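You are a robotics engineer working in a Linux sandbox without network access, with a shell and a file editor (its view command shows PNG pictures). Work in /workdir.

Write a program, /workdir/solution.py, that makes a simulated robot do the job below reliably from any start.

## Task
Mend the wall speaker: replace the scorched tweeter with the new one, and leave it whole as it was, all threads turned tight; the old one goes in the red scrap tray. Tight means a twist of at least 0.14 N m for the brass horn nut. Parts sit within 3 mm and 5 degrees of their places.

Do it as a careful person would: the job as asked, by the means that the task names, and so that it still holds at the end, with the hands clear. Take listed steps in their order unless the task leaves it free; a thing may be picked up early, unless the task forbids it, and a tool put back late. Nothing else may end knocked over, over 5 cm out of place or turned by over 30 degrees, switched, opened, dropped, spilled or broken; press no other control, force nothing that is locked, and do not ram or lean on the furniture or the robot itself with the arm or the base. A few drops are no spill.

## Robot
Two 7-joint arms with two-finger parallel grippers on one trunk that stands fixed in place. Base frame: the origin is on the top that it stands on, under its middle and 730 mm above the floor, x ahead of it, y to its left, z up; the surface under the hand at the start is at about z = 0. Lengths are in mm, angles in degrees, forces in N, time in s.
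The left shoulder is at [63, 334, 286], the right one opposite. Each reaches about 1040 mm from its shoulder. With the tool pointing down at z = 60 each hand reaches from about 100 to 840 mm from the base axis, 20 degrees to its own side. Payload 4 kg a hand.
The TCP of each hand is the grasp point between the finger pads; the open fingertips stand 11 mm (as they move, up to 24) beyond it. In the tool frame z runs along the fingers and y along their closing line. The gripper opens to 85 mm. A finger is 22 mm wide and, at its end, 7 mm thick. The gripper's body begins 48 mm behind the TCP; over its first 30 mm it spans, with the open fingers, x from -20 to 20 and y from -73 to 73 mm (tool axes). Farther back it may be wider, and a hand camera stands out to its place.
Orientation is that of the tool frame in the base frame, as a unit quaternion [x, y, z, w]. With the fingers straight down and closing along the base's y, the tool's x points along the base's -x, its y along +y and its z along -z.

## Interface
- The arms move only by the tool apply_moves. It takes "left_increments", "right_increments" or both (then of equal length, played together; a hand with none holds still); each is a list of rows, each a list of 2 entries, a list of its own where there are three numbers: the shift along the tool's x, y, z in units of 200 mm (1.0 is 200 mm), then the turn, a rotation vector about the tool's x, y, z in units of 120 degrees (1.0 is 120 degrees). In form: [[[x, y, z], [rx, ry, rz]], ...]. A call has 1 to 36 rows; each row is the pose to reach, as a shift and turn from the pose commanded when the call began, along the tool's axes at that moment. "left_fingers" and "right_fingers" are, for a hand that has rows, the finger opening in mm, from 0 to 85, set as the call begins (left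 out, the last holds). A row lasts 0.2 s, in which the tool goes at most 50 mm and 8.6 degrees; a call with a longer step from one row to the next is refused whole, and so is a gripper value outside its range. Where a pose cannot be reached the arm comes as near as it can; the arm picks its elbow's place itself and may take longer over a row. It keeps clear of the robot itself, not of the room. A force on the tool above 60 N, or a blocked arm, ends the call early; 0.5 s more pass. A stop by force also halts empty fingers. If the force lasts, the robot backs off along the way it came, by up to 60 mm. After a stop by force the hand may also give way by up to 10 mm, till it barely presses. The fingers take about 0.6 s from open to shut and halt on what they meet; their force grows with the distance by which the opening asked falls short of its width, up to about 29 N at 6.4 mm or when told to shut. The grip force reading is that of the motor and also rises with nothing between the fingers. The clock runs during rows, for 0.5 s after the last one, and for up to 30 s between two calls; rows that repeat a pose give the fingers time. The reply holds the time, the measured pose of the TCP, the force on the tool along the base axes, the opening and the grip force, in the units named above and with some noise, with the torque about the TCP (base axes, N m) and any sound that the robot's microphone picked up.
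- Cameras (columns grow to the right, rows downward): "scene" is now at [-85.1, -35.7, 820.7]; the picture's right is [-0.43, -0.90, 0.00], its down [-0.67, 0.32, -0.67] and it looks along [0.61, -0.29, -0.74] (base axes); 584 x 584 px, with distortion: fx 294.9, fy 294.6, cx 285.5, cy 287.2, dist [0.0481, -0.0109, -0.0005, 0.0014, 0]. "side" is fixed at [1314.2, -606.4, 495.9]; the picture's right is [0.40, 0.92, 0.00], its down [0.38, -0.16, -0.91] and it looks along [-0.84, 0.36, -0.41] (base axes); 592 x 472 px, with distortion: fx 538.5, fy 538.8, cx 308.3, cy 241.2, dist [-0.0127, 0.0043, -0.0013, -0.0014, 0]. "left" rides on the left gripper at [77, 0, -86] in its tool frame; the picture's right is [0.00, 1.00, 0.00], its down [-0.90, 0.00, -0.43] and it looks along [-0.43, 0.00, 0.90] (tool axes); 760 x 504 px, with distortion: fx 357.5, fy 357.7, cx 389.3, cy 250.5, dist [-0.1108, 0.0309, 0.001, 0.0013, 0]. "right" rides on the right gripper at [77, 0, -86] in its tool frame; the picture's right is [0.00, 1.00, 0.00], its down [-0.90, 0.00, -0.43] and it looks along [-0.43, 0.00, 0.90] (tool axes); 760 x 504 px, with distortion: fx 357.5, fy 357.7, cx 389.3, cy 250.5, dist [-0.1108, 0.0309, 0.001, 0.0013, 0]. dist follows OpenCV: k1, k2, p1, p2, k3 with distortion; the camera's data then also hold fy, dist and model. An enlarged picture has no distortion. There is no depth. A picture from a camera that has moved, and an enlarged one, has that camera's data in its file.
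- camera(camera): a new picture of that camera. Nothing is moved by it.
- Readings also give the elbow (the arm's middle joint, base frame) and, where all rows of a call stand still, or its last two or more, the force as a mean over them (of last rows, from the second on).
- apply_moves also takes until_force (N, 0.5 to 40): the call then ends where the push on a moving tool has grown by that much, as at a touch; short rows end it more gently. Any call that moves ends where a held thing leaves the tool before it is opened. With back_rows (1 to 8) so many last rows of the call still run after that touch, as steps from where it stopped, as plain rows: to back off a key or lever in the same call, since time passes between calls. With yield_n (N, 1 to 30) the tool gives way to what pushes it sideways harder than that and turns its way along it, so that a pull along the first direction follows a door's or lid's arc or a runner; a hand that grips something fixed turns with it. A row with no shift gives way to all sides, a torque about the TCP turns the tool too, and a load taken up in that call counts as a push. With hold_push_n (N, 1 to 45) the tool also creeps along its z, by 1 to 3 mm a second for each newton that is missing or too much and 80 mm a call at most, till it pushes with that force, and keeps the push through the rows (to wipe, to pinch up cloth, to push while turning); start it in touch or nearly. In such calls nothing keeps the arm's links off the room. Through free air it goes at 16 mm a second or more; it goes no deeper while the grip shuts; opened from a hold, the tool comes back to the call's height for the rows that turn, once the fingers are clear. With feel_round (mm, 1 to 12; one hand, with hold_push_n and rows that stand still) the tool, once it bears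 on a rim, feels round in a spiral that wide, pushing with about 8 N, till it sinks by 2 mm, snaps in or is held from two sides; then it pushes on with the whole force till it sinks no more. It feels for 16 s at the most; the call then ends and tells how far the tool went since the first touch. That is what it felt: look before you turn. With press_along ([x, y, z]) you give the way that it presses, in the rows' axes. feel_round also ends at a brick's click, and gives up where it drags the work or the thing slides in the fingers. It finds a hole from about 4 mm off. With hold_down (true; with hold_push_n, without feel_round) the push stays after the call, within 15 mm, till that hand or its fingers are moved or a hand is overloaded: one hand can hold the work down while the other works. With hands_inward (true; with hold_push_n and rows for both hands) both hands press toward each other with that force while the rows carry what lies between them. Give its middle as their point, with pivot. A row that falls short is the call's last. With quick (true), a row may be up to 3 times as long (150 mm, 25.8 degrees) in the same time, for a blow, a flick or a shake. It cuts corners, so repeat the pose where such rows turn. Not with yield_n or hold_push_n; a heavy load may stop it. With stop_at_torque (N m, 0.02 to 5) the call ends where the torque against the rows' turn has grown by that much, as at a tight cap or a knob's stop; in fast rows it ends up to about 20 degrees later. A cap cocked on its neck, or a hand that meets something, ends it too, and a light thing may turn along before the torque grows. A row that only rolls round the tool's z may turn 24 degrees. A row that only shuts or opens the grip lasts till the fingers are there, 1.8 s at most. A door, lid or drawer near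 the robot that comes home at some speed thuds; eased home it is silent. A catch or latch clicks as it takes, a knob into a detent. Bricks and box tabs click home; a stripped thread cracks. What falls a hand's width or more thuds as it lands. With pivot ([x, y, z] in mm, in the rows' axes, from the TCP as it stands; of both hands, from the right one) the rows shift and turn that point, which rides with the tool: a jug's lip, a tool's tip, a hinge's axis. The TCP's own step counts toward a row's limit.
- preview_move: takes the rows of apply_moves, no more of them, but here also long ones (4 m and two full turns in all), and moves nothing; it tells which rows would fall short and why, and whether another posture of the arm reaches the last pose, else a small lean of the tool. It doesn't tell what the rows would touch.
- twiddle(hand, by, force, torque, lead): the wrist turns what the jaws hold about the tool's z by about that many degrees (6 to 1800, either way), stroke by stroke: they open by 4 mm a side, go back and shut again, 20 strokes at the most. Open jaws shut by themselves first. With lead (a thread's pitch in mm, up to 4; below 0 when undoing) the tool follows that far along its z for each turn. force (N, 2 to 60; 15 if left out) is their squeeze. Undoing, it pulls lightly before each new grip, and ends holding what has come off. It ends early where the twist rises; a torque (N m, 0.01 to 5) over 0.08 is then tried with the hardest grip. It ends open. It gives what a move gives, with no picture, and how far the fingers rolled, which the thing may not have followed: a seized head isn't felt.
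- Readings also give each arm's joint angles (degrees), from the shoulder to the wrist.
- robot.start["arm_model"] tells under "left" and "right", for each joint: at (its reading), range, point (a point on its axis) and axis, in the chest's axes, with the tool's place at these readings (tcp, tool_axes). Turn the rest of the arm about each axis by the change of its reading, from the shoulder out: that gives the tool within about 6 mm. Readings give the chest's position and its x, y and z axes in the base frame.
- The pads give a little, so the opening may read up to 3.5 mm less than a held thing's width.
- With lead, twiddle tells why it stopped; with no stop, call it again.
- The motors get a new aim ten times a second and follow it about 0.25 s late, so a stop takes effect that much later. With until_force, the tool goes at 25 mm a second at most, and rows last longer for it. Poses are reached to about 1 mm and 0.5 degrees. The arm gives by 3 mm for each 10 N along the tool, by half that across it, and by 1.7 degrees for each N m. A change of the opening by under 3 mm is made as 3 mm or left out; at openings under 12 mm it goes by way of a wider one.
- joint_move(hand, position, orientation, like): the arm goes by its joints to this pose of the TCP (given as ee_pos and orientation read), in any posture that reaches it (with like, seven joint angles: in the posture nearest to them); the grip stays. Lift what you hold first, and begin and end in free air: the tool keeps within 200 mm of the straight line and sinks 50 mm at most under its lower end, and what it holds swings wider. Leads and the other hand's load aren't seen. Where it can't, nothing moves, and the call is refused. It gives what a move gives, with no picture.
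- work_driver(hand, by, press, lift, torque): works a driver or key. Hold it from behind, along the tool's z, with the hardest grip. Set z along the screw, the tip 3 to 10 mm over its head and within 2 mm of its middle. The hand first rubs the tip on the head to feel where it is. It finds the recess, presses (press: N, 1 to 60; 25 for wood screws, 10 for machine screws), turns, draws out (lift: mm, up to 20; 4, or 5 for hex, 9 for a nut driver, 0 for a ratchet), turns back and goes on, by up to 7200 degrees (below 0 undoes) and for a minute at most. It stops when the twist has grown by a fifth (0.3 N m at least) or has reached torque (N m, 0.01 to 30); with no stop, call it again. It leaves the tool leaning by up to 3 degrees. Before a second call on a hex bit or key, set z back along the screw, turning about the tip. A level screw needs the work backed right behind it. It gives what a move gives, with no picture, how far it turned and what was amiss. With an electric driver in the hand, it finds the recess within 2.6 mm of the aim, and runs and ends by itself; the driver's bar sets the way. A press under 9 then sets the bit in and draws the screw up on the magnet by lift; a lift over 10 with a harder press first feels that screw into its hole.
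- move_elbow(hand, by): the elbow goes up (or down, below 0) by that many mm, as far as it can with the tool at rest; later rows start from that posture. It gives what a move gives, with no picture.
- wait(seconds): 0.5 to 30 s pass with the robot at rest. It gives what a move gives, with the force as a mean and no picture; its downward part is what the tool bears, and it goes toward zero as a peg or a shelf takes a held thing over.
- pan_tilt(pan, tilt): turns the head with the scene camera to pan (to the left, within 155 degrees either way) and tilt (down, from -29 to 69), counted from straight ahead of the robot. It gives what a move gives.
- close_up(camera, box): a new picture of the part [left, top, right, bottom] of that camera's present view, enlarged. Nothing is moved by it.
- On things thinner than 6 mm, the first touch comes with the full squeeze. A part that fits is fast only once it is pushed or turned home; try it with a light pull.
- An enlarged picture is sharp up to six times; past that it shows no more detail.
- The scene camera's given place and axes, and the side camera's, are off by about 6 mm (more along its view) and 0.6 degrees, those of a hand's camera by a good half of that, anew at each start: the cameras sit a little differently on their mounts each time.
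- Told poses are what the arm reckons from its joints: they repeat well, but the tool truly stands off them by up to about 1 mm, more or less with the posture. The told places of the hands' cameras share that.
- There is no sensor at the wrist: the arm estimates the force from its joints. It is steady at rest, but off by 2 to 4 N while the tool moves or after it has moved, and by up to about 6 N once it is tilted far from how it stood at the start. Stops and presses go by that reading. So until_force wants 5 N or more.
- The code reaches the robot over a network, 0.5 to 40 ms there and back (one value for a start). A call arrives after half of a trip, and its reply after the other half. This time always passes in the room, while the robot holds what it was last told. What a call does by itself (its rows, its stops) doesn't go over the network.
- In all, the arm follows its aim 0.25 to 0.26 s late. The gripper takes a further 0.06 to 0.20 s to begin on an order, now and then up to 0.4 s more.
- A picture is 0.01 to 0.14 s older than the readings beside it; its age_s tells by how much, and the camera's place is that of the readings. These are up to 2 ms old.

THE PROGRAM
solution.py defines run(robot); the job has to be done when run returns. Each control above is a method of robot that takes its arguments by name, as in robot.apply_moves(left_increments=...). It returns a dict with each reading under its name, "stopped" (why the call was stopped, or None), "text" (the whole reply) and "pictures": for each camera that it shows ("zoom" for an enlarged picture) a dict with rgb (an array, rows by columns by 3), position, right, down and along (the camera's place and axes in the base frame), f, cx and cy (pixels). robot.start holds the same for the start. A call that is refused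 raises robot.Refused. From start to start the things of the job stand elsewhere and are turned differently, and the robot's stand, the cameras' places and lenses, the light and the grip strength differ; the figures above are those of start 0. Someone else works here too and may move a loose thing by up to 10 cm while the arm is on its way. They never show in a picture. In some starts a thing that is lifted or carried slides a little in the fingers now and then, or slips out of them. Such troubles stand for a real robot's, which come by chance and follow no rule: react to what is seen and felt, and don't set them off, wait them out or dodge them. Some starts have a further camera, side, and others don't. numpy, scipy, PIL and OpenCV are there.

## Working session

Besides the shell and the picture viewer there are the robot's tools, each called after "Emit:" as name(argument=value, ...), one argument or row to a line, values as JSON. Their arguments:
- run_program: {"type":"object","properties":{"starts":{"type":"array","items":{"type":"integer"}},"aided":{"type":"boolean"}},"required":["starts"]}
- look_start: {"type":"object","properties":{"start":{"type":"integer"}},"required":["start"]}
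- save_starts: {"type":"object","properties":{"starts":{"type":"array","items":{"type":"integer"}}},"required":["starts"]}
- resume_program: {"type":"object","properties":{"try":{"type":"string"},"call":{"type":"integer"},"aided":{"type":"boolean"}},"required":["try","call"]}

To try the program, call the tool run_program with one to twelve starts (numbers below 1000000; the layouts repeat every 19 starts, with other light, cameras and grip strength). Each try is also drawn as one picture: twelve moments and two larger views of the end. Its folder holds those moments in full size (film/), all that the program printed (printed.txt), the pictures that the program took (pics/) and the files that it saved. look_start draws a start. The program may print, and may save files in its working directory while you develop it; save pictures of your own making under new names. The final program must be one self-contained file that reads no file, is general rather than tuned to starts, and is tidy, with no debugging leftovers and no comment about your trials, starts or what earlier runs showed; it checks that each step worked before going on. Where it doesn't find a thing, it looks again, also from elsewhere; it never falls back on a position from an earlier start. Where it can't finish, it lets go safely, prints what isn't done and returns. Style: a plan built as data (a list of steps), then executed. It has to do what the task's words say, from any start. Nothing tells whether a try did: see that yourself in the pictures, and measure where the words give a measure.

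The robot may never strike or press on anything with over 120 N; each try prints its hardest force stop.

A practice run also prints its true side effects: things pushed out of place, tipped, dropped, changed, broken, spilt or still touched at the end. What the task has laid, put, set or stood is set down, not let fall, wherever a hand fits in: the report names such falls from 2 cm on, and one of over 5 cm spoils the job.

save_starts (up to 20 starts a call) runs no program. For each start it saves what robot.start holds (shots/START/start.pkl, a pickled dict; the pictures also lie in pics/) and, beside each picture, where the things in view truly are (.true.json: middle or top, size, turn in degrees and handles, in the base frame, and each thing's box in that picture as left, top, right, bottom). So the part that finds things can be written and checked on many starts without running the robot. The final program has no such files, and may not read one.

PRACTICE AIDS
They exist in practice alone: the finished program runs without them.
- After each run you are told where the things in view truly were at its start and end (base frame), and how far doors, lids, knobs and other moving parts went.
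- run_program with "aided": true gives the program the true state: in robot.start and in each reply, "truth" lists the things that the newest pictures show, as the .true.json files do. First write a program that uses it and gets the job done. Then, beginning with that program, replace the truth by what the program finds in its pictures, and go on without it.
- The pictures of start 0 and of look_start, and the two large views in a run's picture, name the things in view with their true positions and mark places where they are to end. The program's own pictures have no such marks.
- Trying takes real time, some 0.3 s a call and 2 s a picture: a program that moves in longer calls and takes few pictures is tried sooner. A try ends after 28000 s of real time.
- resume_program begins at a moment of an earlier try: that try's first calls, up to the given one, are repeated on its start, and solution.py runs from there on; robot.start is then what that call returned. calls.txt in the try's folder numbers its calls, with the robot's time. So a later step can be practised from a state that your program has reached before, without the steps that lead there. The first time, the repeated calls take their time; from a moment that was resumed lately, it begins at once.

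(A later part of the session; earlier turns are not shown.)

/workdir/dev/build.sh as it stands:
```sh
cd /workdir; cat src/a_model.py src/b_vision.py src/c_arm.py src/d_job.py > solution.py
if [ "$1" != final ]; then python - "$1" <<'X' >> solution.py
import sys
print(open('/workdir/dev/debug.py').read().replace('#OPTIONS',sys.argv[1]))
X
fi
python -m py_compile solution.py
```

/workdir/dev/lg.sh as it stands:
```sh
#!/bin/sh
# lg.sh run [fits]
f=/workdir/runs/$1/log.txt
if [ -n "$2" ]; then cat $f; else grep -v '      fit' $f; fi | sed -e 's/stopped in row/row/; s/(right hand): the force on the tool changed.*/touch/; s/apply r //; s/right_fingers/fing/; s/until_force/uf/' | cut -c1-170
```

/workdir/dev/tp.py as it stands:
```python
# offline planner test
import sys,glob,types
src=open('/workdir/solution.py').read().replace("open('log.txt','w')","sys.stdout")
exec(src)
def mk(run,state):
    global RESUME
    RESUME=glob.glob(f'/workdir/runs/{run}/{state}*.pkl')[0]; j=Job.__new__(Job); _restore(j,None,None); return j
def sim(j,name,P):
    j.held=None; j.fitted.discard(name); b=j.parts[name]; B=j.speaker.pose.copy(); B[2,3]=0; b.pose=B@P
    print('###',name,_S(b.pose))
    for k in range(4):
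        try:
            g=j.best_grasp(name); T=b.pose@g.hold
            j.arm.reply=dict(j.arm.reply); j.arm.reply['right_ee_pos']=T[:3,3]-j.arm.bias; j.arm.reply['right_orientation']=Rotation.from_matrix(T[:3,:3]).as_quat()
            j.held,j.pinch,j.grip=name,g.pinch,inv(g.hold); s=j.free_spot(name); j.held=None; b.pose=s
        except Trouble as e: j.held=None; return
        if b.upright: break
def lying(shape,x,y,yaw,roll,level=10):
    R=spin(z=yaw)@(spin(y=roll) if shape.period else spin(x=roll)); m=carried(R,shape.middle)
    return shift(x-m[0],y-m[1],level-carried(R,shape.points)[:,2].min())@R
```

View /workdir/runs/038_start132/film.png

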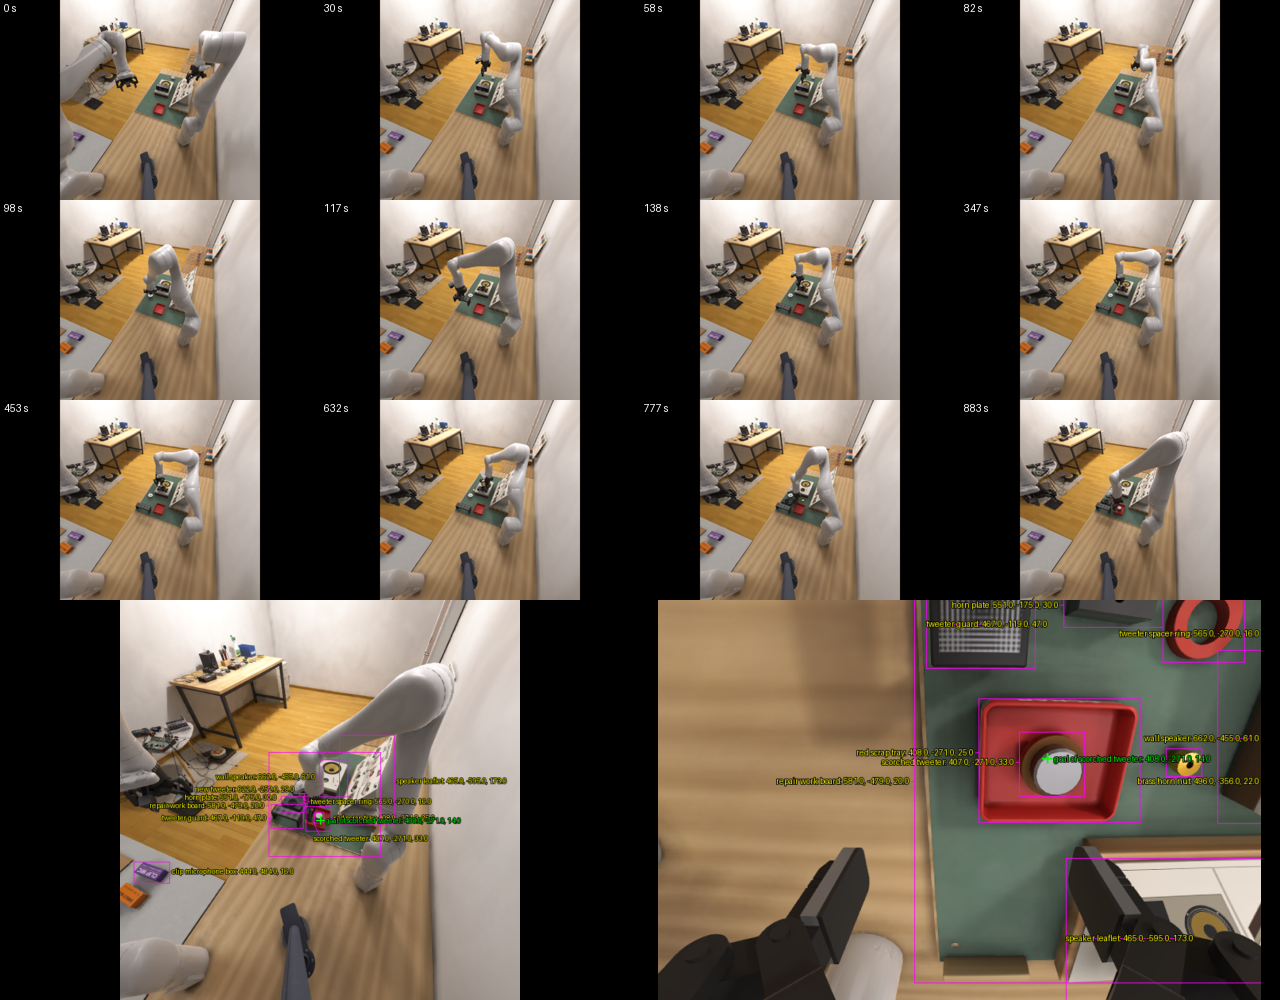

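```bash
cd /workdir && sh dev/lg.sh 038_start132 | tail -50; cat dev/mc.py
```

```text
> search old tweeter
  c223 t807 [80.9 30.4 250.1 y-89.9 t-0.3 0.0] o84.8 F [-0.9, 0.4, 0.0] q3 -12 q5 6 q7 45 {'fing': 85.0}  
  c224 PIC 57 zoom 1.0
  c225 t809 [220.5 30.6 250.2 y-89.9 t-0.3 0.0] o84.8 F [1.4, 0.0, 0.2] q3 -16 q5 4 q7 32 {'fing': 85.0}  
  c226 PIC 58 zoom 1.0
  c227 t821 [90.4 -35.0 166.7 y-90.0 t0.1 0.0] o84.8 F [0.0, 1.1, 0.6] q3 -12 q5 8 q7 37 {'fing': 85.0}  
  c228 PIC 59 zoom 2.2
  c229 t822 [230.6 -35.3 166.9 y-90.0 t0.1 0.0] o84.8 F [1.1, 0.4, 0.4] q3 -14 q5 7 q7 23 {'fing': 85.0}  
  c230 PIC 60 zoom 2.2
      found [159.5 -35.4 29.4 y-166.9 t2.0 -5.1] tilt 175 low 10.0 cpu 20.1
> best_grasp old tweeter
      pinch 0 [162.6 -39.9 37.4 y-61.8 t-25.7 3.3] 76 cpu 4.8
  c231 t839 [189.0 -74.6 127.2 y-62.1 t-25.6 3.5] o76.0 F [0.0, 0.5, -0.1] q3 -10 q5 29 q7 31 {'fing': 76.0}  
  c232 PIC 61 zoom 1.0
  c233 t841 [171.7 -50.0 65.9 y-61.9 t-26.0 3.6] o76.0 F [0.8, -0.5, 0.2] q3 -8 q5 32 q7 29   
  c234 PIC 62 zoom 1.0
  c235 t842 [169.9 -49.7 65.1 y-61.4 t-24.3 2.3] o76.0 F [1.2, -0.2, -0.2] q3 -9 q5 30 q7 31   
  c236 t845 [163.1 -39.8 37.1 y-61.4 t-24.3 2.3] o76.0 F [1.1, -0.1, 1.6] q3 -8 q5 32 q7 30 {'uf': 6}  
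  c237 PIC 63 zoom 1.0
> close_on old tweeter
  c238 t847 [163.0 -40.0 38.9 y-61.2 t-24.4 2.3] o51.1 F [1.9, 1.1, 4.0] q3 -8 q5 32 q7 30 {'fing': 0.0}  
  c239 PIC 64 zoom 1.7
     grip [-11.05  -0.75  -5.15] lean 151.6 seen [-10.38  -0.87  -6.58]
  c240 t851 [162.5 -39.7 49.6 y-61.2 t-24.6 2.3] o51.1 F [0.7, 0.2, -0.7] q3 -9 q5 31 q7 31 {'uf': 25}  
  c241 t852 [162.5 -39.3 80.6 y-61.2 t-24.6 2.3] o51.1 F [0.6, -0.1, -1.5] q3 -9 q5 30 q7 33   
  c242 t855 [244.5 42.7 172.6 y-90.3 t-28.4 -2.9] o51.1 F [1.6, -0.6, -0.4] q3 -8 q5 12 q7 18   
  c243 PIC 65 zoom 1.0
> put
  c244 t857 [241.8 43.9 64.3 y-90.3 t-28.4 -2.9] o51.1 F [0.9, -1.0, -0.3] q3 -6 q5 14 q7 15   
> check_grip
  c245 PIC 66 zoom 1.7
     grip [-11.05  -0.75  -5.15] lean 151.6 seen [-10.38  -0.87  -6.58]
  c246 t858 [241.0 43.5 57.3 y-90.3 t-28.4 -2.9] o51.1 F [1.5, -0.6, -1.0] q3 -6 q5 14 q7 14   
  c247 t860 [241.3 44.0 42.7 y-90.3 t-28.4 -2.9] o51.1 F [1.5, -1.0, 0.6] q3 -6 q5 15 q7 14 {'uf': 5} STOP row 9 touch
  c248 t861 [241.3 44.0 42.7 y-90.3 t-28.4 -2.9] o51.1 F [1.5, -0.8, 0.8] q3 -6 q5 15 q7 14 {'uf': 5} STOP row 3 touch
> let_go
  c249 t862 [241.3 44.0 42.6 y-90.3 t-28.4 -2.9] o65.2 F [1.4, -1.0, 0.4] q3 -6 q5 15 q7 14 {'fing': 65.0}  
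  c250 t864 [239.6 29.2 69.2 y-90.3 t-28.4 -2.9] o65.2 F [0.6, -0.3, 0.9] q3 -7 q5 14 q7 15   
  c251 t865 [236.9 8.3 108.6 y-90.3 t-28.4 -2.9] o65.2 F [1.0, -0.7, -0.3] q3 -7 q5 13 q7 16   
> search old tweeter
  c252 t866 [236.9 8.1 119.8 y-90.3 t-28.4 -2.9] o65.2 F [1.4, -1.2, 0.5] q3 -7 q5 13 q7 16   
  c253 t868 [170.9 50.6 250.0 y-89.9 t0.3 -0.0] o85.2 F [0.0, 0.3, 1.0] q3 -11 q5 3 q7 41 {'fing': 85.0}  
  c254 PIC 67 zoom 1.0
  c255 t869 [311.0 51.5 250.2 y-89.9 t0.1 0.0] o85.2 F [0.2, 0.3, 0.3] q3 -17 q5 1 q7 23 {'fing': 85.0}  
  c256 PIC 68 zoom 1.0
  c257 t881 [172.5 50.1 169.9 y-89.9 t0.1 0.0] o85.2 F [-0.6, 1.8, -0.4] q3 -10 q5 5 q7 39 {'fing': 85.0}  
  c258 PIC 69 zoom 2.2
  c259 t883 [312.7 50.2 170.2 y-89.9 t0.1 0.0] o85.2 F [-0.3, -0.1, 1.1] q3 -15 q5 4 q7 20 {'fing': 85.0}  
  c260 PIC 70 zoom 2.3
      found [242.6 50.0 35.0 y-179.4 t0.1 1.1] tilt 179 low 15.9 cpu 19.3
# Monte Carlo of the planner: mc.py run state name n seed
import sys,io,contextlib,time
A=sys.argv[1:]
exec(open('/workdir/dev/tp.py').read())
_w=lambda *a:None
from multiprocessing import Pool
def one(k):
    rng=np.random.default_rng(k); j=mk(A[0],A[1]); name=A[2].replace('_',' '); b=j.parts[name]; sh=b.shape; j.held=None; j.fitted.discard(name)
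    B=j.speaker.pose.copy(); B[2,3]=0; t0=time.time()
    while True:
        x,y=rng.uniform(*eval(A[5]) if len(A)>5 else (-100,330)),rng.uniform(-170,120); yaw=rng.uniform(-180,180); roll=rng.choice([90,90,180,67 if sh.width==52 else 90])
        b.pose=B@lying(sh,x,y,yaw,roll)
        if j.gaps(b.points,b).min()>0 and j.mat.inside(b.points).min()>0 and all(b.distance(o.points).min()>0 for o in j.bodies(b)): break
    out='%d (%.0f,%.0f,%.0f,%d) gap %.0f:'%(k,x,y,yaw,roll,j.gaps(b.points,b).min())
    for n in range(5):
        try:
            g=j.best_grasp(name); T=b.pose@g.hold
            j.arm.reply=dict(j.arm.reply); j.arm.reply['right_ee_pos']=T[:3,3]-j.arm.bias; j.arm.reply['right_orientation']=Rotation.from_matrix(T[:3,:3]).as_quat()
            j.held,j.pinch,j.grip=name,g.pinch,inv(g.hold); s=j.free_spot(name); j.held=None
            r=max(range(4),key=lambda i:sh.rests[i][2,:3]@s[2,:3]); R=sh.rests[r]; 
            ax=np.cross(s[:3,:3]@R[2,:3],UP); b.pose=shift(*carried(s,sh.middle)[:2],10)@sh.grounded(pose(turn=unit(ax)*angle_between(s[:3,:3]@R[2,:3],UP))@s)
            U=s@g.hold; out+=' %.0f>%.0f(r%d)'%(np.degrees(np.arcsin(T[2,0])),np.degrees(np.arcsin(U[2,0])),r)
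        except Trouble as e: return out+' FAIL '+str(e)
        if b.upright: return out+' ok %ds'%(time.time()-t0)
    return out+' FAIL loop'
with Pool(2) as p:
    for r in p.imap(one,range(int(A[4]),int(A[4])+int(A[3]))): print(r,flush=True)
```

```bash
cd /workdir && sh dev/build.sh "DROP=0.012; SEED=2; DROPSTEPS=range(6,15)"
```

```text
(no output)
```

Emit:
run_program(
  starts=[140,141,142,143,144,145,146,147,148,149,150,151],
)

```text
start 140: the program ran to its end; ended at 1424 s after 454 calls; force stops 0; side effects: none; picture: runs/039_start140/film.png
truly, at the start (base frame, mm): new tweeter middle [926.0, -563.0, 29.0], turned 63.0 degrees; tweeter spacer ring middle [615.0, -406.0, 88.0], turned 135.0 degrees; horn plate middle [615.0, -406.0, 90.0], turned 135.0 degrees; brass horn nut middle [649.0, -372.0, 110.0], turned 135.0 degrees; brass horn nut middle [581.0, -440.0, 110.0], turned 135.0 degrees; tweeter guard middle [615.0, -406.0, 98.0], turned 135.0 degrees; scorched tweeter middle [615.0, -406.0, 73.0], turned 135.0 degrees; horn scrap top [408.0, -271.0, 14.0], turned 135.0 degrees; speaker leaflet middle [466.0, -595.0, 173.0], turned 135.0 degrees; red scrap tray middle [408.0, -271.0, 25.0], turned 135.0 degrees; repair work board middle [581.0, -479.0, 20.0], turned 135.0 degrees; wall speaker middle [663.0, -454.0, 61.0], turned 135.0 degrees
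truly, at the end (base frame, mm): new tweeter middle [614.0, -406.0, 73.0], turned 63.0 degrees; tweeter spacer ring middle [614.0, -405.0, 88.0], turned 32.0 degrees; horn plate middle [614.0, -406.0, 90.0], turned 135.0 degrees; brass horn nut middle [648.0, -372.0, 110.0], turned 67.0 degrees; brass horn nut middle [580.0, -440.0, 110.0], turned 89.0 degrees; tweeter guard middle [614.0, -406.0, 98.0], turned -45.0 degrees; scorched tweeter middle [411.0, -269.0, 33.0], turned 135.0 degrees; horn scrap top [407.0, -271.0, 14.0], turned 135.0 degrees; wall speaker middle [662.0, -454.0, 61.0], turned 135.0 degrees; speaker leaflet middle [466.0, -595.0, 173.0], turned 135.0 degrees; repair work board middle [581.0, -479.0, 20.0], turned 135.0 degrees; red scrap tray middle [407.0, -271.0, 25.0], turned 135.0 degrees; clip microphone box middle [444.0, 484.0, 16.0], turned 49.0 degrees
practice drop spacer ring [51.2 -9.2 111.9 y27.3 t0.0 -0.3]
fit part spacer ring: practice drop
practice drop guard [216.2 -69.4 144.8 y-0.1 t0.1 -0.1]
fit part guard: practice drop
The speaker is mended.
real s 1054

start 141: the simulator could not run this start; take another

start 142: the program ran to its end; ended at 810 s after 263 calls; force stops 0; side effects: none; picture: runs/039_start142/film.png
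truly, at the start (base frame, mm): new tweeter middle [834.0, -658.0, 29.0], turned -59.0 degrees; tweeter spacer ring middle [614.0, -407.0, 88.0], turned 135.0 degrees; horn plate middle [614.0, -407.0, 90.0], turned 135.0 degrees; brass horn nut middle [648.0, -373.0, 110.0], turned 135.0 degrees; brass horn nut middle [581.0, -441.0, 110.0], turned 135.0 degrees; tweeter guard middle [614.0, -407.0, 98.0], turned 135.0 degrees; scorched tweeter middle [614.0, -407.0, 73.0], turned 135.0 degrees; horn scrap top [408.0, -271.0, 14.0], turned 135.0 degrees; speaker leaflet middle [465.0, -595.0, 173.0], turned 135.0 degrees; repair work board middle [581.0, -479.0, 20.0], turned 135.0 degrees; wall speaker middle [663.0, -455.0, 61.0], turned 135.0 degrees; red scrap tray middle [408.0, -271.0, 25.0], turned 135.0 degrees
truly, at the end (base frame, mm): new tweeter middle [629.0, -245.0, 29.0], turned -60.0 degrees; tweeter spacer ring middle [537.0, -288.0, 16.0], turned -23.0 degrees; horn plate middle [552.0, -183.0, 30.0], turned 135.0 degrees; brass horn nut middle [699.0, -321.0, 22.0], turned 40.0 degrees; brass horn nut middle [496.0, -350.0, 22.0], turned 44.0 degrees; tweeter guard middle [467.0, -120.0, 47.0], turned 135.0 degrees; scorched tweeter middle [486.0, -287.0, 29.0], turned 3.0 degrees; horn scrap top [394.0, -265.0, 14.0], turned 140.0 degrees; red scrap tray middle [394.0, -265.0, 25.0], turned 140.0 degrees; wall speaker middle [662.0, -455.0, 61.0], turned 135.0 degrees; speaker leaflet middle [466.0, -595.0, 173.0], turned 135.0 degrees; repair work board middle [581.0, -479.0, 20.0], turned 135.0 degrees; clip microphone box middle [444.0, 484.0, 16.0], turned 49.0 degrees
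practice drop spacer ring [55.3 -9.5 119.0 y-34.7 t-0.2 -0.0]
lay aside spacer ring: practice drop
lay aside spacer ring: the hand did not arrive: out of reach
lay aside spacer ring: the hand did not arrive: out of reach
lay aside spacer ring: the hand did not arrive: out of reach
lay aside spacer ring: the hand did not arrive: out of reach
Not done: lay aside spacer ring; scrap old tweeter; fit part new tweeter; fit part spacer ring; fit part horn plate; screw on first nut; screw on second nut; fit part guard; withdraw
real s 606

start 143: the program ran to its end; ended at 1496 s after 485 calls; force stops 0; side effects: none; picture: runs/039_start143/film.png
truly, at the start (base frame, mm): new tweeter middle [837.0, -633.0, 29.0], turned -57.0 degrees; tweeter spacer ring middle [615.0, -406.0, 88.0], turned 135.0 degrees; horn plate middle [615.0, -406.0, 90.0], turned 135.0 degrees; brass horn nut middle [649.0, -372.0, 110.0], turned 135.0 degrees; brass horn nut middle [581.0, -440.0, 110.0], turned 135.0 degrees; tweeter guard middle [615.0, -406.0, 98.0], turned 135.0 degrees; scorched tweeter middle [615.0, -406.0, 73.0], turned 135.0 degrees; horn scrap top [408.0, -271.0, 14.0], turned 135.0 degrees; speaker leaflet middle [466.0, -595.0, 173.0], turned 135.0 degrees; repair work board middle [581.0, -479.0, 20.0], turned 135.0 degrees; red scrap tray middle [408.0, -271.0, 25.0], turned 135.0 degrees; wall speaker middle [663.0, -454.0, 61.0], turned 135.0 degrees
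truly, at the end (base frame, mm): new tweeter middle [614.0, -406.0, 73.0], turned -114.0 degrees; tweeter spacer ring middle [615.0, -406.0, 88.0], turned -13.0 degrees; horn plate middle [614.0, -406.0, 90.0], turned 135.0 degrees; brass horn nut middle [648.0, -372.0, 110.0], turned 14.0 degrees; brass horn nut middle [580.0, -440.0, 110.0], turned 66.0 degrees; tweeter guard middle [614.0, -406.0, 98.0], turned 135.0 degrees; scorched tweeter middle [410.0, -268.0, 33.0], turned 150.0 degrees; horn scrap top [408.0, -271.0, 14.0], turned 135.0 degrees; wall speaker middle [662.0, -454.0, 61.0], turned 135.0 degrees; speaker leaflet middle [466.0, -595.0, 173.0], turned 135.0 degrees; repair work board middle [581.0, -479.0, 20.0], turned 135.0 degrees; red scrap tray middle [408.0, -271.0, 25.0], turned 135.0 degrees; clip microphone box middle [444.0, 484.0, 16.0], turned 49.0 degrees
practice drop spacer ring [77.4 -13.3 119.0 y-48.3 t-0.2 0.0]
lay aside spacer ring: practice drop
scrap old tweeter: the fingers have missed the old tweeter
practice drop horn plate [185.6 -104.0 122.6 y0.0 t0.1 0.0]
fit part horn plate: practice drop
practice drop guard [0.5 -0.3 83.3 y0.0 t0.1 0.1]
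fit part guard: practice drop
The speaker is mended.
real s 1124

start 144: the program ran to its end; ended at 1376 s after 402 calls; force stops 0; side effects: none; picture: runs/039_start144/film.png
truly, at the start (base frame, mm): new tweeter middle [784.0, -691.0, 29.0], turned 115.0 degrees; tweeter spacer ring middle [650.0, -442.0, 88.0], turned 135.0 degrees; horn plate middle [650.0, -442.0, 90.0], turned 135.0 degrees; brass horn nut middle [684.0, -408.0, 110.0], turned 135.0 degrees; brass horn nut middle [616.0, -476.0, 110.0], turned 135.0 degrees; tweeter guard middle [650.0, -442.0, 98.0], turned 135.0 degrees; scorched tweeter middle [650.0, -442.0, 73.0], turned 135.0 degrees; horn scrap top [443.0, -306.0, 14.0], turned 135.0 degrees; speaker leaflet middle [496.0, -630.0, 173.0], turned 141.0 degrees; repair work board middle [617.0, -515.0, 20.0], turned 135.0 degrees; wall speaker middle [698.0, -490.0, 61.0], turned 135.0 degrees; red scrap tray middle [443.0, -306.0, 25.0], turned 135.0 degrees
truly, at the end (base frame, mm): new tweeter middle [650.0, -441.0, 73.0], turned 26.0 degrees; tweeter spacer ring middle [650.0, -441.0, 88.0], turned 136.0 degrees; horn plate middle [651.0, -442.0, 90.0], turned 135.0 degrees; brass horn nut middle [684.0, -407.0, 110.0], turned 69.0 degrees; brass horn nut middle [616.0, -475.0, 110.0], turned 66.0 degrees; tweeter guard middle [650.0, -441.0, 98.0], turned 135.0 degrees; scorched tweeter middle [446.0, -304.0, 33.0], turned 135.0 degrees; horn scrap top [444.0, -306.0, 14.0], turned 135.0 degrees; wall speaker middle [698.0, -489.0, 61.0], turned 135.0 degrees; speaker leaflet middle [496.0, -630.0, 173.0], turned 141.0 degrees; repair work board middle [617.0, -515.0, 20.0], turned 135.0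 degrees; red scrap tray middle [444.0, -306.0, 25.0], turned 135.0 degrees; clip microphone box middle [479.0, 448.0, 16.0], turned 49.0 degrees; direct box middle [409.0, 505.0, 18.0], turned 42.0 degrees
practice drop first nut [-8.6 -118.2 72.1 y-0.1 t0.1 0.2]
screw on first nut: practice drop
The speaker is mended.
real s 1022

start 145: the program ran to its end; ended at 1379 s after 415 calls; force stops 0; side effects: none; picture: runs/039_start145/film.png
truly, at the start (base frame, mm): new tweeter middle [800.0, -575.0, 29.0], turned 91.0 degrees; tweeter spacer ring middle [615.0, -406.0, 88.0], turned 135.0 degrees; horn plate middle [615.0, -406.0, 90.0], turned 135.0 degrees; brass horn nut middle [649.0, -372.0, 110.0], turned 135.0 degrees; brass horn nut middle [581.0, -440.0, 110.0], turned 135.0 degrees; tweeter guard middle [615.0, -406.0, 98.0], turned 135.0 degrees; scorched tweeter middle [615.0, -406.0, 73.0], turned 135.0 degrees; horn scrap top [408.0, -271.0, 14.0], turned 135.0 degrees; speaker leaflet middle [466.0, -595.0, 173.0], turned 135.0 degrees; red scrap tray middle [408.0, -271.0, 25.0], turned 135.0 degrees; repair work board middle [581.0, -479.0, 20.0], turned 135.0 degrees; wall speaker middle [663.0, -454.0, 61.0], turned 135.0 degrees
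truly, at the end (base frame, mm): new tweeter middle [614.0, -407.0, 73.0], turned 31.0 degrees; tweeter spacer ring middle [614.0, -407.0, 88.0], turned 135.0 degrees; horn plate middle [615.0, -406.0, 90.0], turned 135.0 degrees; brass horn nut middle [648.0, -372.0, 110.0], turned 67.0 degrees; brass horn nut middle [580.0, -440.0, 110.0], turned 58.0 degrees; tweeter guard middle [614.0, -406.0, 98.0], turned 135.0 degrees; scorched tweeter middle [410.0, -272.0, 33.0], turned 135.0 degrees; horn scrap top [408.0, -271.0, 14.0], turned 135.0 degrees; wall speaker middle [662.0, -454.0, 61.0], turned 135.0 degrees; speaker leaflet middle [466.0, -595.0, 173.0], turned 135.0 degrees; repair work board middle [581.0, -479.0, 20.0], turned 135.0 degrees; red scrap tray middle [408.0, -271.0, 25.0], turned 135.0 degrees; clip microphone box middle [444.0, 484.0, 16.0], turned 49.0 degrees
practice drop horn plate [185.3 -106.1 130.9 y0.1 t0.1 0.0]
lay aside horn plate: practice drop
The speaker is mended.
real s 1011

start 146: the simulator could not run this start; take another

start 147: the program ran to its end; ended at 1396 s after 423 calls; force stops 0; side effects: none; picture: runs/039_start147/film.png
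truly, at the start (base frame, mm): new tweeter middle [887.0, -575.0, 29.0], turned 136.0 degrees; tweeter spacer ring middle [615.0, -406.0, 88.0], turned 135.0 degrees; horn plate middle [615.0, -406.0, 90.0], turned 135.0 degrees; brass horn nut middle [649.0, -372.0, 110.0], turned 135.0 degrees; brass horn nut middle [581.0, -440.0, 110.0], turned 135.0 degrees; tweeter guard middle [615.0, -406.0, 98.0], turned 135.0 degrees; scorched tweeter middle [615.0, -406.0, 73.0], turned 135.0 degrees; horn scrap top [408.0, -271.0, 14.0], turned 135.0 degrees; speaker leaflet middle [466.0, -595.0, 173.0], turned 135.0 degrees; repair work board middle [581.0, -479.0, 20.0], turned 135.0 degrees; red scrap tray middle [408.0, -271.0, 25.0], turned 135.0 degrees; wall speaker middle [663.0, -454.0, 61.0], turned 135.0 degrees
truly, at the end (base frame, mm): new tweeter middle [614.0, -406.0, 73.0], turned 121.0 degrees; tweeter spacer ring middle [614.0, -406.0, 88.0], turned 45.0 degrees; horn plate middle [614.0, -406.0, 90.0], turned 135.0 degrees; brass horn nut middle [648.0, -372.0, 110.0], turned 1.0 degrees; brass horn nut middle [580.0, -440.0, 110.0], turned 66.0 degrees; tweeter guard middle [614.0, -406.0, 98.0], turned 135.0 degrees; scorched tweeter middle [410.0, -270.0, 33.0], turned 135.0 degrees; horn scrap top [408.0, -271.0, 14.0], turned 135.0 degrees; wall speaker middle [662.0, -454.0, 61.0], turned 135.0 degrees; speaker leaflet middle [466.0, -595.0, 173.0], turned 135.0 degrees; repair work board middle [581.0, -479.0, 20.0], turned 135.0 degrees; red scrap tray middle [408.0, -271.0, 25.0], turned 135.0 degrees; clip microphone box middle [444.0, 484.0, 16.0], turned 49.0 degrees
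practice drop first nut [0.6 -119.3 90.6 y0.0 t-0.0 0.0]
screw on first nut: practice drop
practice drop guard [305.4 -99.0 127.7 y-0.1 t-0.1 -0.0]
fit part guard: practice drop
The speaker is mended.
real s 1057

start 148: the program ran to its end; ended at 1786 s after 732 calls; force stops 0; side effects: none; picture: runs/039_start148/film.png
truly, at the start (base frame, mm): new tweeter middle [874.0, -676.0, 29.0], turned -164.0 degrees; tweeter spacer ring middle [615.0, -406.0, 88.0], turned 135.0 degrees; horn plate middle [615.0, -406.0, 90.0], turned 135.0 degrees; brass horn nut middle [649.0, -372.0, 110.0], turned 135.0 degrees; brass horn nut middle [581.0, -440.0, 110.0], turned 135.0 degrees; tweeter guard middle [615.0, -406.0, 98.0], turned 135.0 degrees; scorched tweeter middle [615.0, -406.0, 73.0], turned 135.0 degrees; horn scrap top [408.0, -271.0, 14.0], turned 135.0 degrees; speaker leaflet middle [466.0, -595.0, 173.0], turned 135.0 degrees; repair work board middle [581.0, -479.0, 20.0], turned 135.0 degrees; red scrap tray middle [408.0, -271.0, 25.0], turned 135.0 degrees; wall speaker middle [663.0, -454.0, 61.0], turned 135.0 degrees
truly, at the end (base frame, mm): new tweeter middle [614.0, -406.0, 73.0], turned -164.0 degrees; tweeter spacer ring middle [615.0, -406.0, 88.0], turned 135.0 degrees; horn plate middle [615.0, -407.0, 90.0], turned 135.0 degrees; brass horn nut middle [648.0, -372.0, 110.0], turned 102.0 degrees; brass horn nut middle [474.0, -311.0, 22.0], turned -44.0 degrees; tweeter guard middle [468.0, -120.0, 47.0], turned 135.0 degrees; scorched tweeter middle [410.0, -269.0, 33.0], turned 135.0 degrees; horn scrap top [408.0, -270.0, 14.0], turned 135.0 degrees; red scrap tray middle [408.0, -270.0, 25.0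], turned 135.0 degrees; speaker leaflet middle [466.0, -595.0, 173.0], turned 135.0 degrees; wall speaker middle [662.0, -454.0, 61.0], turned 135.0 degrees; repair work board middle [581.0, -479.0, 20.0], turned 135.0 degrees; clip microphone box middle [444.0, 484.0, 16.0], turned 49.0 degrees
lay aside first nut: the part has slipped from the fingers
practice drop horn plate [203.2 -113.9 105.3 y-0.0 t0.0 0.1]
fit part horn plate: practice drop
screw on second nut: the part has slipped from the fingers
screw on second nut: the hand does not get round the second nut
screw on second nut: the hand does not get round the second nut
screw on second nut: the hand does not get round the second nut
screw on second nut: the hand does not get round the second nut
Not done: screw on second nut; fit part guard; withdraw
real s 1372

start 149: the program ran to its end; ended at 1597 s after 538 calls; force stops 0; side effects: none; picture: runs/039_start149/film.png
truly, at the start (base frame, mm): new tweeter middle [786.0, -685.0, 29.0], turned 72.0 degrees; tweeter spacer ring middle [615.0, -406.0, 88.0], turned 135.0 degrees; horn plate middle [615.0, -406.0, 90.0], turned 135.0 degrees; brass horn nut middle [649.0, -372.0, 110.0], turned 135.0 degrees; brass horn nut middle [581.0, -440.0, 110.0], turned 135.0 degrees; tweeter guard middle [615.0, -406.0, 98.0], turned 135.0 degrees; scorched tweeter middle [615.0, -406.0, 73.0], turned 135.0 degrees; horn scrap top [408.0, -271.0, 14.0], turned 135.0 degrees; speaker leaflet middle [466.0, -595.0, 173.0], turned 135.0 degrees; repair work board middle [581.0, -479.0, 20.0], turned 135.0 degrees; red scrap tray middle [408.0, -271.0, 25.0], turned 135.0 degrees; wall speaker middle [663.0, -454.0, 61.0], turned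 135.0 degrees
truly, at the end (base frame, mm): new tweeter middle [614.0, -406.0, 73.0], turned -19.0 degrees; tweeter spacer ring middle [615.0, -406.0, 88.0], turned 134.0 degrees; horn plate middle [614.0, -408.0, 90.0], turned 135.0 degrees; brass horn nut middle [648.0, -372.0, 110.0], turned 68.0 degrees; brass horn nut middle [580.0, -440.0, 110.0], turned 9.0 degrees; tweeter guard middle [614.0, -406.0, 98.0], turned 135.0 degrees; scorched tweeter middle [409.0, -270.0, 33.0], turned 135.0 degrees; horn scrap top [408.0, -271.0, 14.0], turned 135.0 degrees; wall speaker middle [662.0, -454.0, 61.0], turned 135.0 degrees; speaker leaflet middle [466.0, -595.0, 173.0], turned 135.0 degrees; repair work board middle [581.0, -479.0, 20.0], turned 135.0 degrees; red scrap tray middle [408.0, -271.0, 25.0], turned 135.0 degrees; clip microphone box middle [444.0, 484.0, 16.0], turned 49.0 degrees
practice drop horn plate [201.9 -115.9 49.1 y-0.4 t0.2 -0.1]
lay aside horn plate: practice drop
practice drop spacer ring [147.9 -119.4 89.6 y0.1 t-0.0 -0.1]
lay aside spacer ring: practice drop
scrap old tweeter: the fingers have missed the old tweeter
practice drop new tweeter [-1.2 0.1 108.4 y0.1 t-0.0 -0.1]
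fit part new tweeter: practice drop
The speaker is mended.
real s 1208

start 150: the program ran to its end; ended at 1451 s after 440 calls; force stops 0; side effects: none; picture: runs/039_start150/film.png
truly, at the start (base frame, mm): new tweeter middle [912.0, -542.0, 29.0], turned 126.0 degrees; tweeter spacer ring middle [650.0, -442.0, 88.0], turned 135.0 degrees; horn plate middle [650.0, -442.0, 90.0], turned 135.0 degrees; brass horn nut middle [684.0, -408.0, 110.0], turned 135.0 degrees; brass horn nut middle [616.0, -476.0, 110.0], turned 135.0 degrees; tweeter guard middle [650.0, -442.0, 98.0], turned 135.0 degrees; scorched tweeter middle [650.0, -442.0, 73.0], turned 135.0 degrees; horn scrap top [443.0, -306.0, 14.0], turned 135.0 degrees; speaker leaflet middle [501.0, -630.0, 173.0], turned 135.0 degrees; red scrap tray middle [443.0, -306.0, 25.0], turned 135.0 degrees; repair work board middle [617.0, -515.0, 20.0], turned 135.0 degrees; wall speaker middle [698.0, -490.0, 61.0], turned 135.0 degrees
truly, at the end (base frame, mm): new tweeter middle [650.0, -441.0, 73.0], turned 66.0 degrees; tweeter spacer ring middle [650.0, -441.0, 88.0], turned 104.0 degrees; horn plate middle [650.0, -442.0, 90.0], turned 135.0 degrees; brass horn nut middle [683.0, -408.0, 110.0], turned 79.0 degrees; brass horn nut middle [616.0, -476.0, 110.0], turned 5.0 degrees; tweeter guard middle [650.0, -442.0, 98.0], turned 135.0 degrees; scorched tweeter middle [446.0, -304.0, 33.0], turned 135.0 degrees; horn scrap top [444.0, -306.0, 14.0], turned 135.0 degrees; wall speaker middle [698.0, -490.0, 61.0], turned 135.0 degrees; speaker leaflet middle [501.0, -630.0, 173.0], turned 135.0 degrees; repair work board middle [617.0, -515.0, 20.0], turned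 135.0 degrees; red scrap tray middle [444.0, -306.0, 25.0], turned 135.0 degrees; clip microphone box middle [479.0, 448.0, 16.0], turned 49.0 degrees; direct box middle [409.0, 505.0, 18.0], turned 42.0 degrees
practice drop horn plate [186.1 -103.9 132.7 y0.1 t-0.2 -0.0]
lay aside horn plate: practice drop
practice drop spacer ring [280.7 135.6 102.3 y0.2 t0.3 0.1]
lay aside spacer ring: practice drop
practice drop first nut [1.9 -116.8 89.6 y0.1 t-0.0 -0.0]
screw on first nut: practice drop
The speaker is mended.
real s 1121

start 151: the program ran to its end; ended at 1410 s after 450 calls; force stops 0; side effects: none; picture: runs/039_start151/film.png
truly, at the start (base frame, mm): new tweeter middle [822.0, -671.0, 29.0], turned 153.0 degrees; tweeter spacer ring middle [614.0, -407.0, 88.0], turned 135.0 degrees; horn plate middle [614.0, -407.0, 90.0], turned 135.0 degrees; brass horn nut middle [648.0, -373.0, 110.0], turned 135.0 degrees; brass horn nut middle [581.0, -441.0, 110.0], turned 135.0 degrees; tweeter guard middle [614.0, -407.0, 98.0], turned 135.0 degrees; scorched tweeter middle [614.0, -407.0, 73.0], turned 135.0 degrees; horn scrap top [408.0, -271.0, 14.0], turned 135.0 degrees; speaker leaflet middle [465.0, -595.0, 173.0], turned 135.0 degrees; red scrap tray middle [408.0, -271.0, 25.0], turned 135.0 degrees; repair work board middle [581.0, -479.0, 20.0], turned 135.0 degrees; wall speaker middle [663.0, -455.0, 61.0], turned 135.0 degrees
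truly, at the end (base frame, mm): new tweeter middle [615.0, -407.0, 73.0], turned 72.0 degrees; tweeter spacer ring middle [615.0, -406.0, 88.0], turned 68.0 degrees; horn plate middle [614.0, -408.0, 90.0], turned -45.0 degrees; brass horn nut middle [648.0, -372.0, 110.0], turned 67.0 degrees; brass horn nut middle [580.0, -440.0, 110.0], turned 15.0 degrees; tweeter guard middle [614.0, -406.0, 98.0], turned 135.0 degrees; scorched tweeter middle [410.0, -270.0, 33.0], turned 135.0 degrees; horn scrap top [408.0, -271.0, 14.0], turned 135.0 degrees; wall speaker middle [662.0, -454.0, 61.0], turned 135.0 degrees; speaker leaflet middle [466.0, -595.0, 173.0], turned 135.0 degrees; repair work board middle [581.0, -479.0, 20.0], turned 135.0 degrees; red scrap tray middle [408.0, -271.0, 25.0], turned 135.0 degrees; clip microphone box middle [444.0, 484.0, 16.0], turned 49.0 degrees
practice drop new tweeter [58.2 -69.1 132.4 y0.1 t0.1 -0.1]
fit part new tweeter: practice drop
practice drop spacer ring [-0.3 0.8 105.4 y-0.5 t-0.1 0.3]
fit part spacer ring: practice drop
The speaker is mended.
real s 1030
```

```bash
cd /workdir; sh dev/lg.sh 039_start142 | awk '/PRACTICE DROP/{f=1} f' | grep -v PIC | head -110
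```

```text
## PRACTICE DROP spacer ring [55.3 -9.5 119.0 y-34.7 t-0.2 -0.0]
  c162 t656 [77.0 -12.9 140.2 y-138.3 t-0.3 0.0] o60.8 F [0.4, -0.3, 0.2] q3 0 q5 0 q7 -1 {'fing': 60.0}  
  c163 t657 [76.9 -13.2 139.1 y-138.2 t-0.3 0.0] o0.0 F [0.9, 0.2, 0.7] q3 0 q5 0 q7 -1 {'fing': 0.0}  
!  put Trouble('practice drop')
!  lay_aside Trouble('practice drop')
> recover spacer ring
  c164 t659 wait r [76.9 -13.2 139.1 y-138.2 t-0.3 0.0] o0.0 F [0.9, 0.2, 0.8] q3 0 q5 0 q7 -1 {'seconds': 1}  
> let_go
  c165 t660 [76.8 -13.2 139.1 y-138.2 t-0.3 0.0] o14.0 F [0.8, 0.3, 0.7] q3 0 q5 0 q7 -1 {'fing': 14.0}  
  c166 t661 [76.9 -13.2 169.4 y-138.2 t-0.2 0.0] o14.0 F [0.8, -0.9, -1.5] q3 0 q5 0 q7 -1   
  c167 t663 [76.3 -13.3 214.8 y-138.3 t-0.5 -0.2] o14.0 F [0.8, -0.1, -0.7] q3 0 q5 0 q7 -1   
  c168 t665 [-0.4 1.3 290.1 y-90.0 t0.1 -0.2] o85.2 F [0.2, 1.2, -0.5] q3 -9 q5 5 q7 49 {'fing': 85.0}  
=== step 7 call 169
> lay_aside spacer ring
> approach spacer ring
> search spacer ring
  c170 t666 [6.2 -12.0 250.0 y-90.0 t0.1 -0.2] o85.2 F [0.2, -0.7, -0.6] q3 -9 q5 5 q7 47 {'fing': 85.0}  
  c172 t668 [146.6 -12.8 250.9 y-90.0 t0.1 -0.1] o85.2 F [0.0, 0.2, -1.3] q3 -11 q5 4 q7 36 {'fing': 85.0}  
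  c174 t671 [-70.3 1.2 212.2 y-90.0 t0.1 -0.2] o85.2 F [1.3, 0.0, -0.8] q3 -8 q5 6 q7 53 {'fing': 85.0}  
  c176 t673 [70.6 0.6 212.0 y-90.0 t0.0 -0.1] o85.2 F [0.2, 0.1, -1.4] q3 -10 q5 5 q7 43 {'fing': 85.0}  
      found [-0.1 -0.1 76.9 y0.0 t0.5 -1.3] tilt 1 low 70.8 cpu 2.8
> best_grasp spacer ring
      pinch 0 [-0.2 0.2 92.4 y-90.0 t1.3 -0.5] 76 cpu 0.8
  c178 t678 [-1.5 3.0 192.1 y-90.0 t1.4 -0.7] o76.4 F [0.3, 0.0, -0.5] q3 -9 q5 5 q7 49 {'fing': 76.0}  
  c180 t679 [-0.4 1.3 124.5 y-90.0 t1.4 -0.7] o76.4 F [0.2, -0.3, -0.9] q3 -9 q5 5 q7 49   
  c182 t681 [-0.4 1.6 122.5 y-90.0 t1.4 -0.7] o76.4 F [0.6, -0.3, -0.6] q3 -9 q5 5 q7 49   
  c183 t682 [-0.0 0.6 122.5 y-90.0 t1.4 -0.7] o76.4 F [1.3, -0.4, -0.3] q3 -9 q5 5 q7 49   
  c184 t685 [-0.0 0.1 92.8 y-90.0 t1.4 -0.7] o76.4 F [1.0, -0.8, 0.0] q3 -9 q5 6 q7 48 {'uf': 6}  
> close_on spacer ring
  c186 t687 [-0.2 0.1 92.9 y-90.0 t1.4 -0.7] o51.6 F [0.4, -0.8, 0.0] q3 -9 q5 6 q7 48 {'fing': 0.0}  
     grip [-0.04  0.02 21.58] lean 0.2 seen [ 0.03  0.05 21.59]
  c188 t688 [0.0 -0.8 104.6 y-90.0 t1.4 -0.7] o51.6 F [1.0, 0.0, -3.2] q3 -9 q5 6 q7 48 {'uf': 25}  
> free_spot spacer ring
      [143.6 -24.5 10.0 y-90.0 t-0.0 0.0] tool [143.6 -24.4 31.6 y-180.0 t0.1 -0.2] cpu 1.2
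> put
  c189 t691 [-0.3 -0.1 140.4 y-90.0 t1.4 -0.7] o51.6 F [0.4, -1.6, -2.5] q3 -9 q5 5 q7 49   
  c190 t694 [144.1 -24.7 140.9 y-179.9 t0.0 -0.3] o51.6 F [1.3, -0.6, -3.1] q3 14 q5 -9 q7 -41   
  c191 t696 [143.5 -26.3 59.8 y-179.9 t0.1 -0.4] o51.6 F [0.1, -0.8, 8.8] q3 12 q5 -12 q7 -39   
!  put Trouble('the hand did not arrive: out of reach')
!  lay_aside Trouble('the hand did not arrive: out of reach')
> recover spacer ring
  c192 t698 wait r [143.4 -26.3 59.8 y-179.9 t0.0 -0.5] o51.6 F [0.3, -0.8, 8.6] q3 12 q5 -12 q7 -39 {'seconds': 1}  
> free_spot spacer ring
      [143.6 -24.5 10.0 y-90.0 t-0.0 0.0] tool [143.6 -24.4 31.6 y-180.0 t0.1 -0.2] cpu 1.0
> put
  c193 t700 [143.1 -26.3 59.8 y-179.9 t0.2 -0.6] o51.6 F [-0.6, 0.6, 19.3] q3 11 q5 -12 q7 -39   
!  put Trouble('the hand did not arrive: out of reach')
!  recover Trouble('the hand did not arrive: out of reach')
> recover spacer ring
  c194 t701 wait r [142.6 -26.7 59.6 y179.6 t0.1 -0.3] o51.6 F [-1.6, 0.3, 18.7] q3 12 q5 -12 q7 -39 {'seconds': 1}  
> free_spot spacer ring
      [143.6 -24.5 10.0 y-90.0 t-0.0 0.0] tool [143.6 -24.4 31.6 y-180.0 t0.1 -0.2] cpu 0.9
> put
  c195 t703 [142.5 -26.8 59.1 y-179.6 t0.8 -0.8] o51.6 F [-2.2, 1.5, 29.4] q3 12 q5 -12 q7 -39   
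!  put Trouble('the hand did not arrive: out of reach')
!  recover Trouble('the hand did not arrive: out of reach')
> recover spacer ring
  c196 t705 wait r [142.3 -27.0 59.1 y-179.6 t0.8 -0.8] o51.6 F [-1.8, 1.3, 29.2] q3 12 q5 -12 q7 -39 {'seconds': 1}  
> free_spot spacer ring
      [143.6 -24.5 10.0 y-90.0 t-0.0 0.0] tool [143.6 -24.4 31.6 y-180.0 t0.1 -0.2] cpu 0.8
> put
  c197 t707 [142.5 -27.5 54.4 y-179.9 t0.1 -0.7] o51.6 F [3.2, 3.2, 28.2] q3 11 q5 -12 q7 -38   
> check_grip
     grip [-0.04  0.02 21.58] lean 0.2 seen [ 0.03  0.05 21.59]
  c199 t710 [143.3 -25.8 42.2 y179.9 t0.0 0.0] o51.6 F [-0.4, 0.0, -0.1] q3 11 q5 -12 q7 -39 {'uf': 5} STOP row 7 touch
  c200 t712 [143.2 -25.8 42.2 y179.9 t0.0 0.0] o51.6 F [0.2, -0.1, -0.7] q3 11 q5 -12 q7 -39 {'uf': 5} STOP row 3 touch
> let_go
  c201 t713 [143.2 -25.8 42.1 y179.9 t0.0 0.0] o66.4 F [0.6, 0.0, -1.3] q3 11 q5 -12 q7 -39 {'fing': 66.0}  
  c202 t714 [143.3 -25.5 72.8 y179.9 t0.1 -0.0] o66.4 F [0.5, 0.3, -1.7] q3 12 q5 -11 q7 -39   
  c203 t715 [143.4 -25.4 117.1 y179.9 t0.2 -0.2] o66.4 F [0.2, -0.2, -0.4] q3 13 q5 -10 q7 -41   
> search spacer ring
  c205 t717 [143.3 -25.1 210.2 y179.9 t0.2 -0.2] o66.4 F [0.9, -0.7, -1.1] q3 15 q5 -7 q7 -43   
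  c206 t722 joint r [53.6 -10.0 249.9 y-89.9 t-0.1 0.2] o66.4 F [0.9, 0.0, -1.3] q3 -1 q5 0 q7 47   
  c207 t724 [53.6 -10.0 249.9 y-89.9 t-0.1 0.2] o85.2 F [1.0, 0.1, -1.3] q3 -1 q5 0 q7 47 {'fing': 85.0}  
  c209 t726 [194.1 -9.8 249.7 y-89.9 t-0.1 0.2] o85.2 F [0.4, 0.0, -0.9] q3 -3 q5 1 q7 34 {'fing': 85.0}  
  c211 t734 [53.4 -9.2 151.2 y-89.9 t-0.1 0.2] o85.2 F [0.7, -0.2, 0.0] q3 -1 q5 1 q7 47 {'fing': 85.0}  
  c213 t735 [194.1 -9.6 151.9 y-89.9 t-0.1 0.2] o85.2 F [0.4, -0.2, -1.3] q3 -3 q5 2 q7 34 {'fing': 85.0}  
      found [123.7 -9.9 15.5 y150.5 t0.0 0.0] tilt 0 low 10.0 cpu 10.6
=== step 7 call 214
> lay_aside spacer ring
> approach spacer ring
> best_grasp spacer ring
      pinch 0 [125.5 -8.2 32.3 y-135.0 t10.0 0.0] 76 cpu 0.5
  c215 t743 [137.5 4.0 130.7 y-135.1 t10.0 0.1] o76.4 F [0.5, 0.5, -0.7] q3 8 q5 -6 q7 3 {'fing': 76.0}  
  c217 t744 [129.0 -6.3 67.0 y-135.3 t10.3 -0.4] o77.6 F [3.0, 1.8, 5.1] q3 7 q5 -9 q7 6   
  c219 t746 [127.5 -5.4 64.1 y-135.3 t10.2 -0.1] o78.0 F [1.7, -0.3, 3.8] q3 7 q5 -9 q7 6   
  c220 t747 [128.7 -4.1 62.5 y-135.1 t10.1 -0.1] o78.0 F [2.1, 0.3, 2.8] q3 7 q5 -9 q7 6   
  c221 t748 [129.3 -5.1 60.6 y-135.1 t10.1 -0.2] o78.0 F [-0.7, 0.3, 1.8] q3 6 q5 -9 q7 6 {'uf': 6} STOP row 4 touch
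  c222 t750 [126.8 -5.9 49.5 y-134.9 t9.9 0.1] o78.8 F [-1.0, 1.5, 2.4] q3 6 q5 -9 q7 6 {'uf': 6} STOP row 8 touch
  c223 t752 [126.9 -6.6 48.6 y-134.8 t10.0 -0.1] o78.8 F [-0.5, -0.1, 5.4] q3 6 q5 -9 q7 7 {'uf': 6} STOP row 4 touch
  c224 t754 [132.9 -0.5 85.7 y-134.8 t10.2 0.0] o76.4 F [0.7, 0.1, -2.1] q3 7 q5 -8 q7 6   
> approach spacer ring
> best_grasp spacer ring
      pinch 0 [125.2 -8.0 32.3 y-135.0 t10.0 0.0] 76 cpu 0.6
  c225 t755 [133.3 0.1 117.9 y-134.8 t10.2 0.0] o76.4 F [0.8, 0.6, -2.0] q3 9 q5 -7 q7 5   
  c226 t756 [138.8 5.6 128.6 y-135.4 t10.1 -0.0] o76.4 F [0.7, -0.2, -1.1] q3 9 q5 -7 q7 4 {'fing': 76.0}  
  c228 t758 [123.8 -1.6 64.6 y-135.5 t10.4 -0.5] o76.8 F [1.4, 1.1, 5.2] q3 6 q5 -9 q7 7   
  c230 t759 [123.7 -1.8 64.2 y-135.5 t10.4 -0.6] o77.2 F [1.8, 1.7, 6.5] q3 5 q5 -9 q7 7   
  c231 t760 [124.7 -1.2 64.2 y-135.4 t10.6 -0.8] o77.6 F [1.8, 2.4, 8.2] q3 5 q5 -9 q7 7   
  c232 t762 [124.1 0.2 64.3 y-135.5 t10.6 -0.7] o77.6 F [1.9, 2.8, 8.4] q3 5 q5 -9 q7 7   
  c233 t763 [123.3 -3.4 62.3 y-135.7 t10.8 -1.3] o76.4 F [0.2, 1.0, 1.4] q3 4 q5 -10 q7 8 {'uf': 6} STOP row 4 touch
  c234 t764 [122.3 -6.6 59.7 y-135.6 t11.0 -1.4] o76.4 F [-0.4, -0.2, -1.0] q3 4 q5 -10 q7 8 {'uf': 6} STOP row 4 touch
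  c235 t767 [120.6 -4.3 34.7 y-135.1 t10.2 0.1] o76.8 F [0.8, 0.1, 4.3] q3 5 q5 -9 q7 7 {'uf': 6}  
  c237 t769 [125.4 1.0 72.4 y-134.9 t10.1 0.0] o76.4 F [0.1, 0.2, -1.7] q3 6 q5 -8 q7 6   
> approach spacer ring
> best_grasp spacer ring
      pinch 0 [103.0 1.2 31.0 y15.0 t0.0 0.0] 76 cpu 0.9
  c238 t772 [126.1 0.7 210.6 y-134.8 t10.1 0.0] o76.4 F [0.8, 0.0, -1.5] q3 10 q5 -4 q7 2   
  c239 t780 joint r [102.8 0.8 209.4 y14.8 t-0.0 -0.1] o76.4 F [1.3, -0.2, -0.6] q3 0 q5 0 q7 149   
  c240 t781 [103.0 1.2 130.8 y14.8 t-0.0 -0.1] o76.4 F [0.3, 0.0, -0.6] q3 -1 q5 1 q7 149 {'fing': 76.0}  
```

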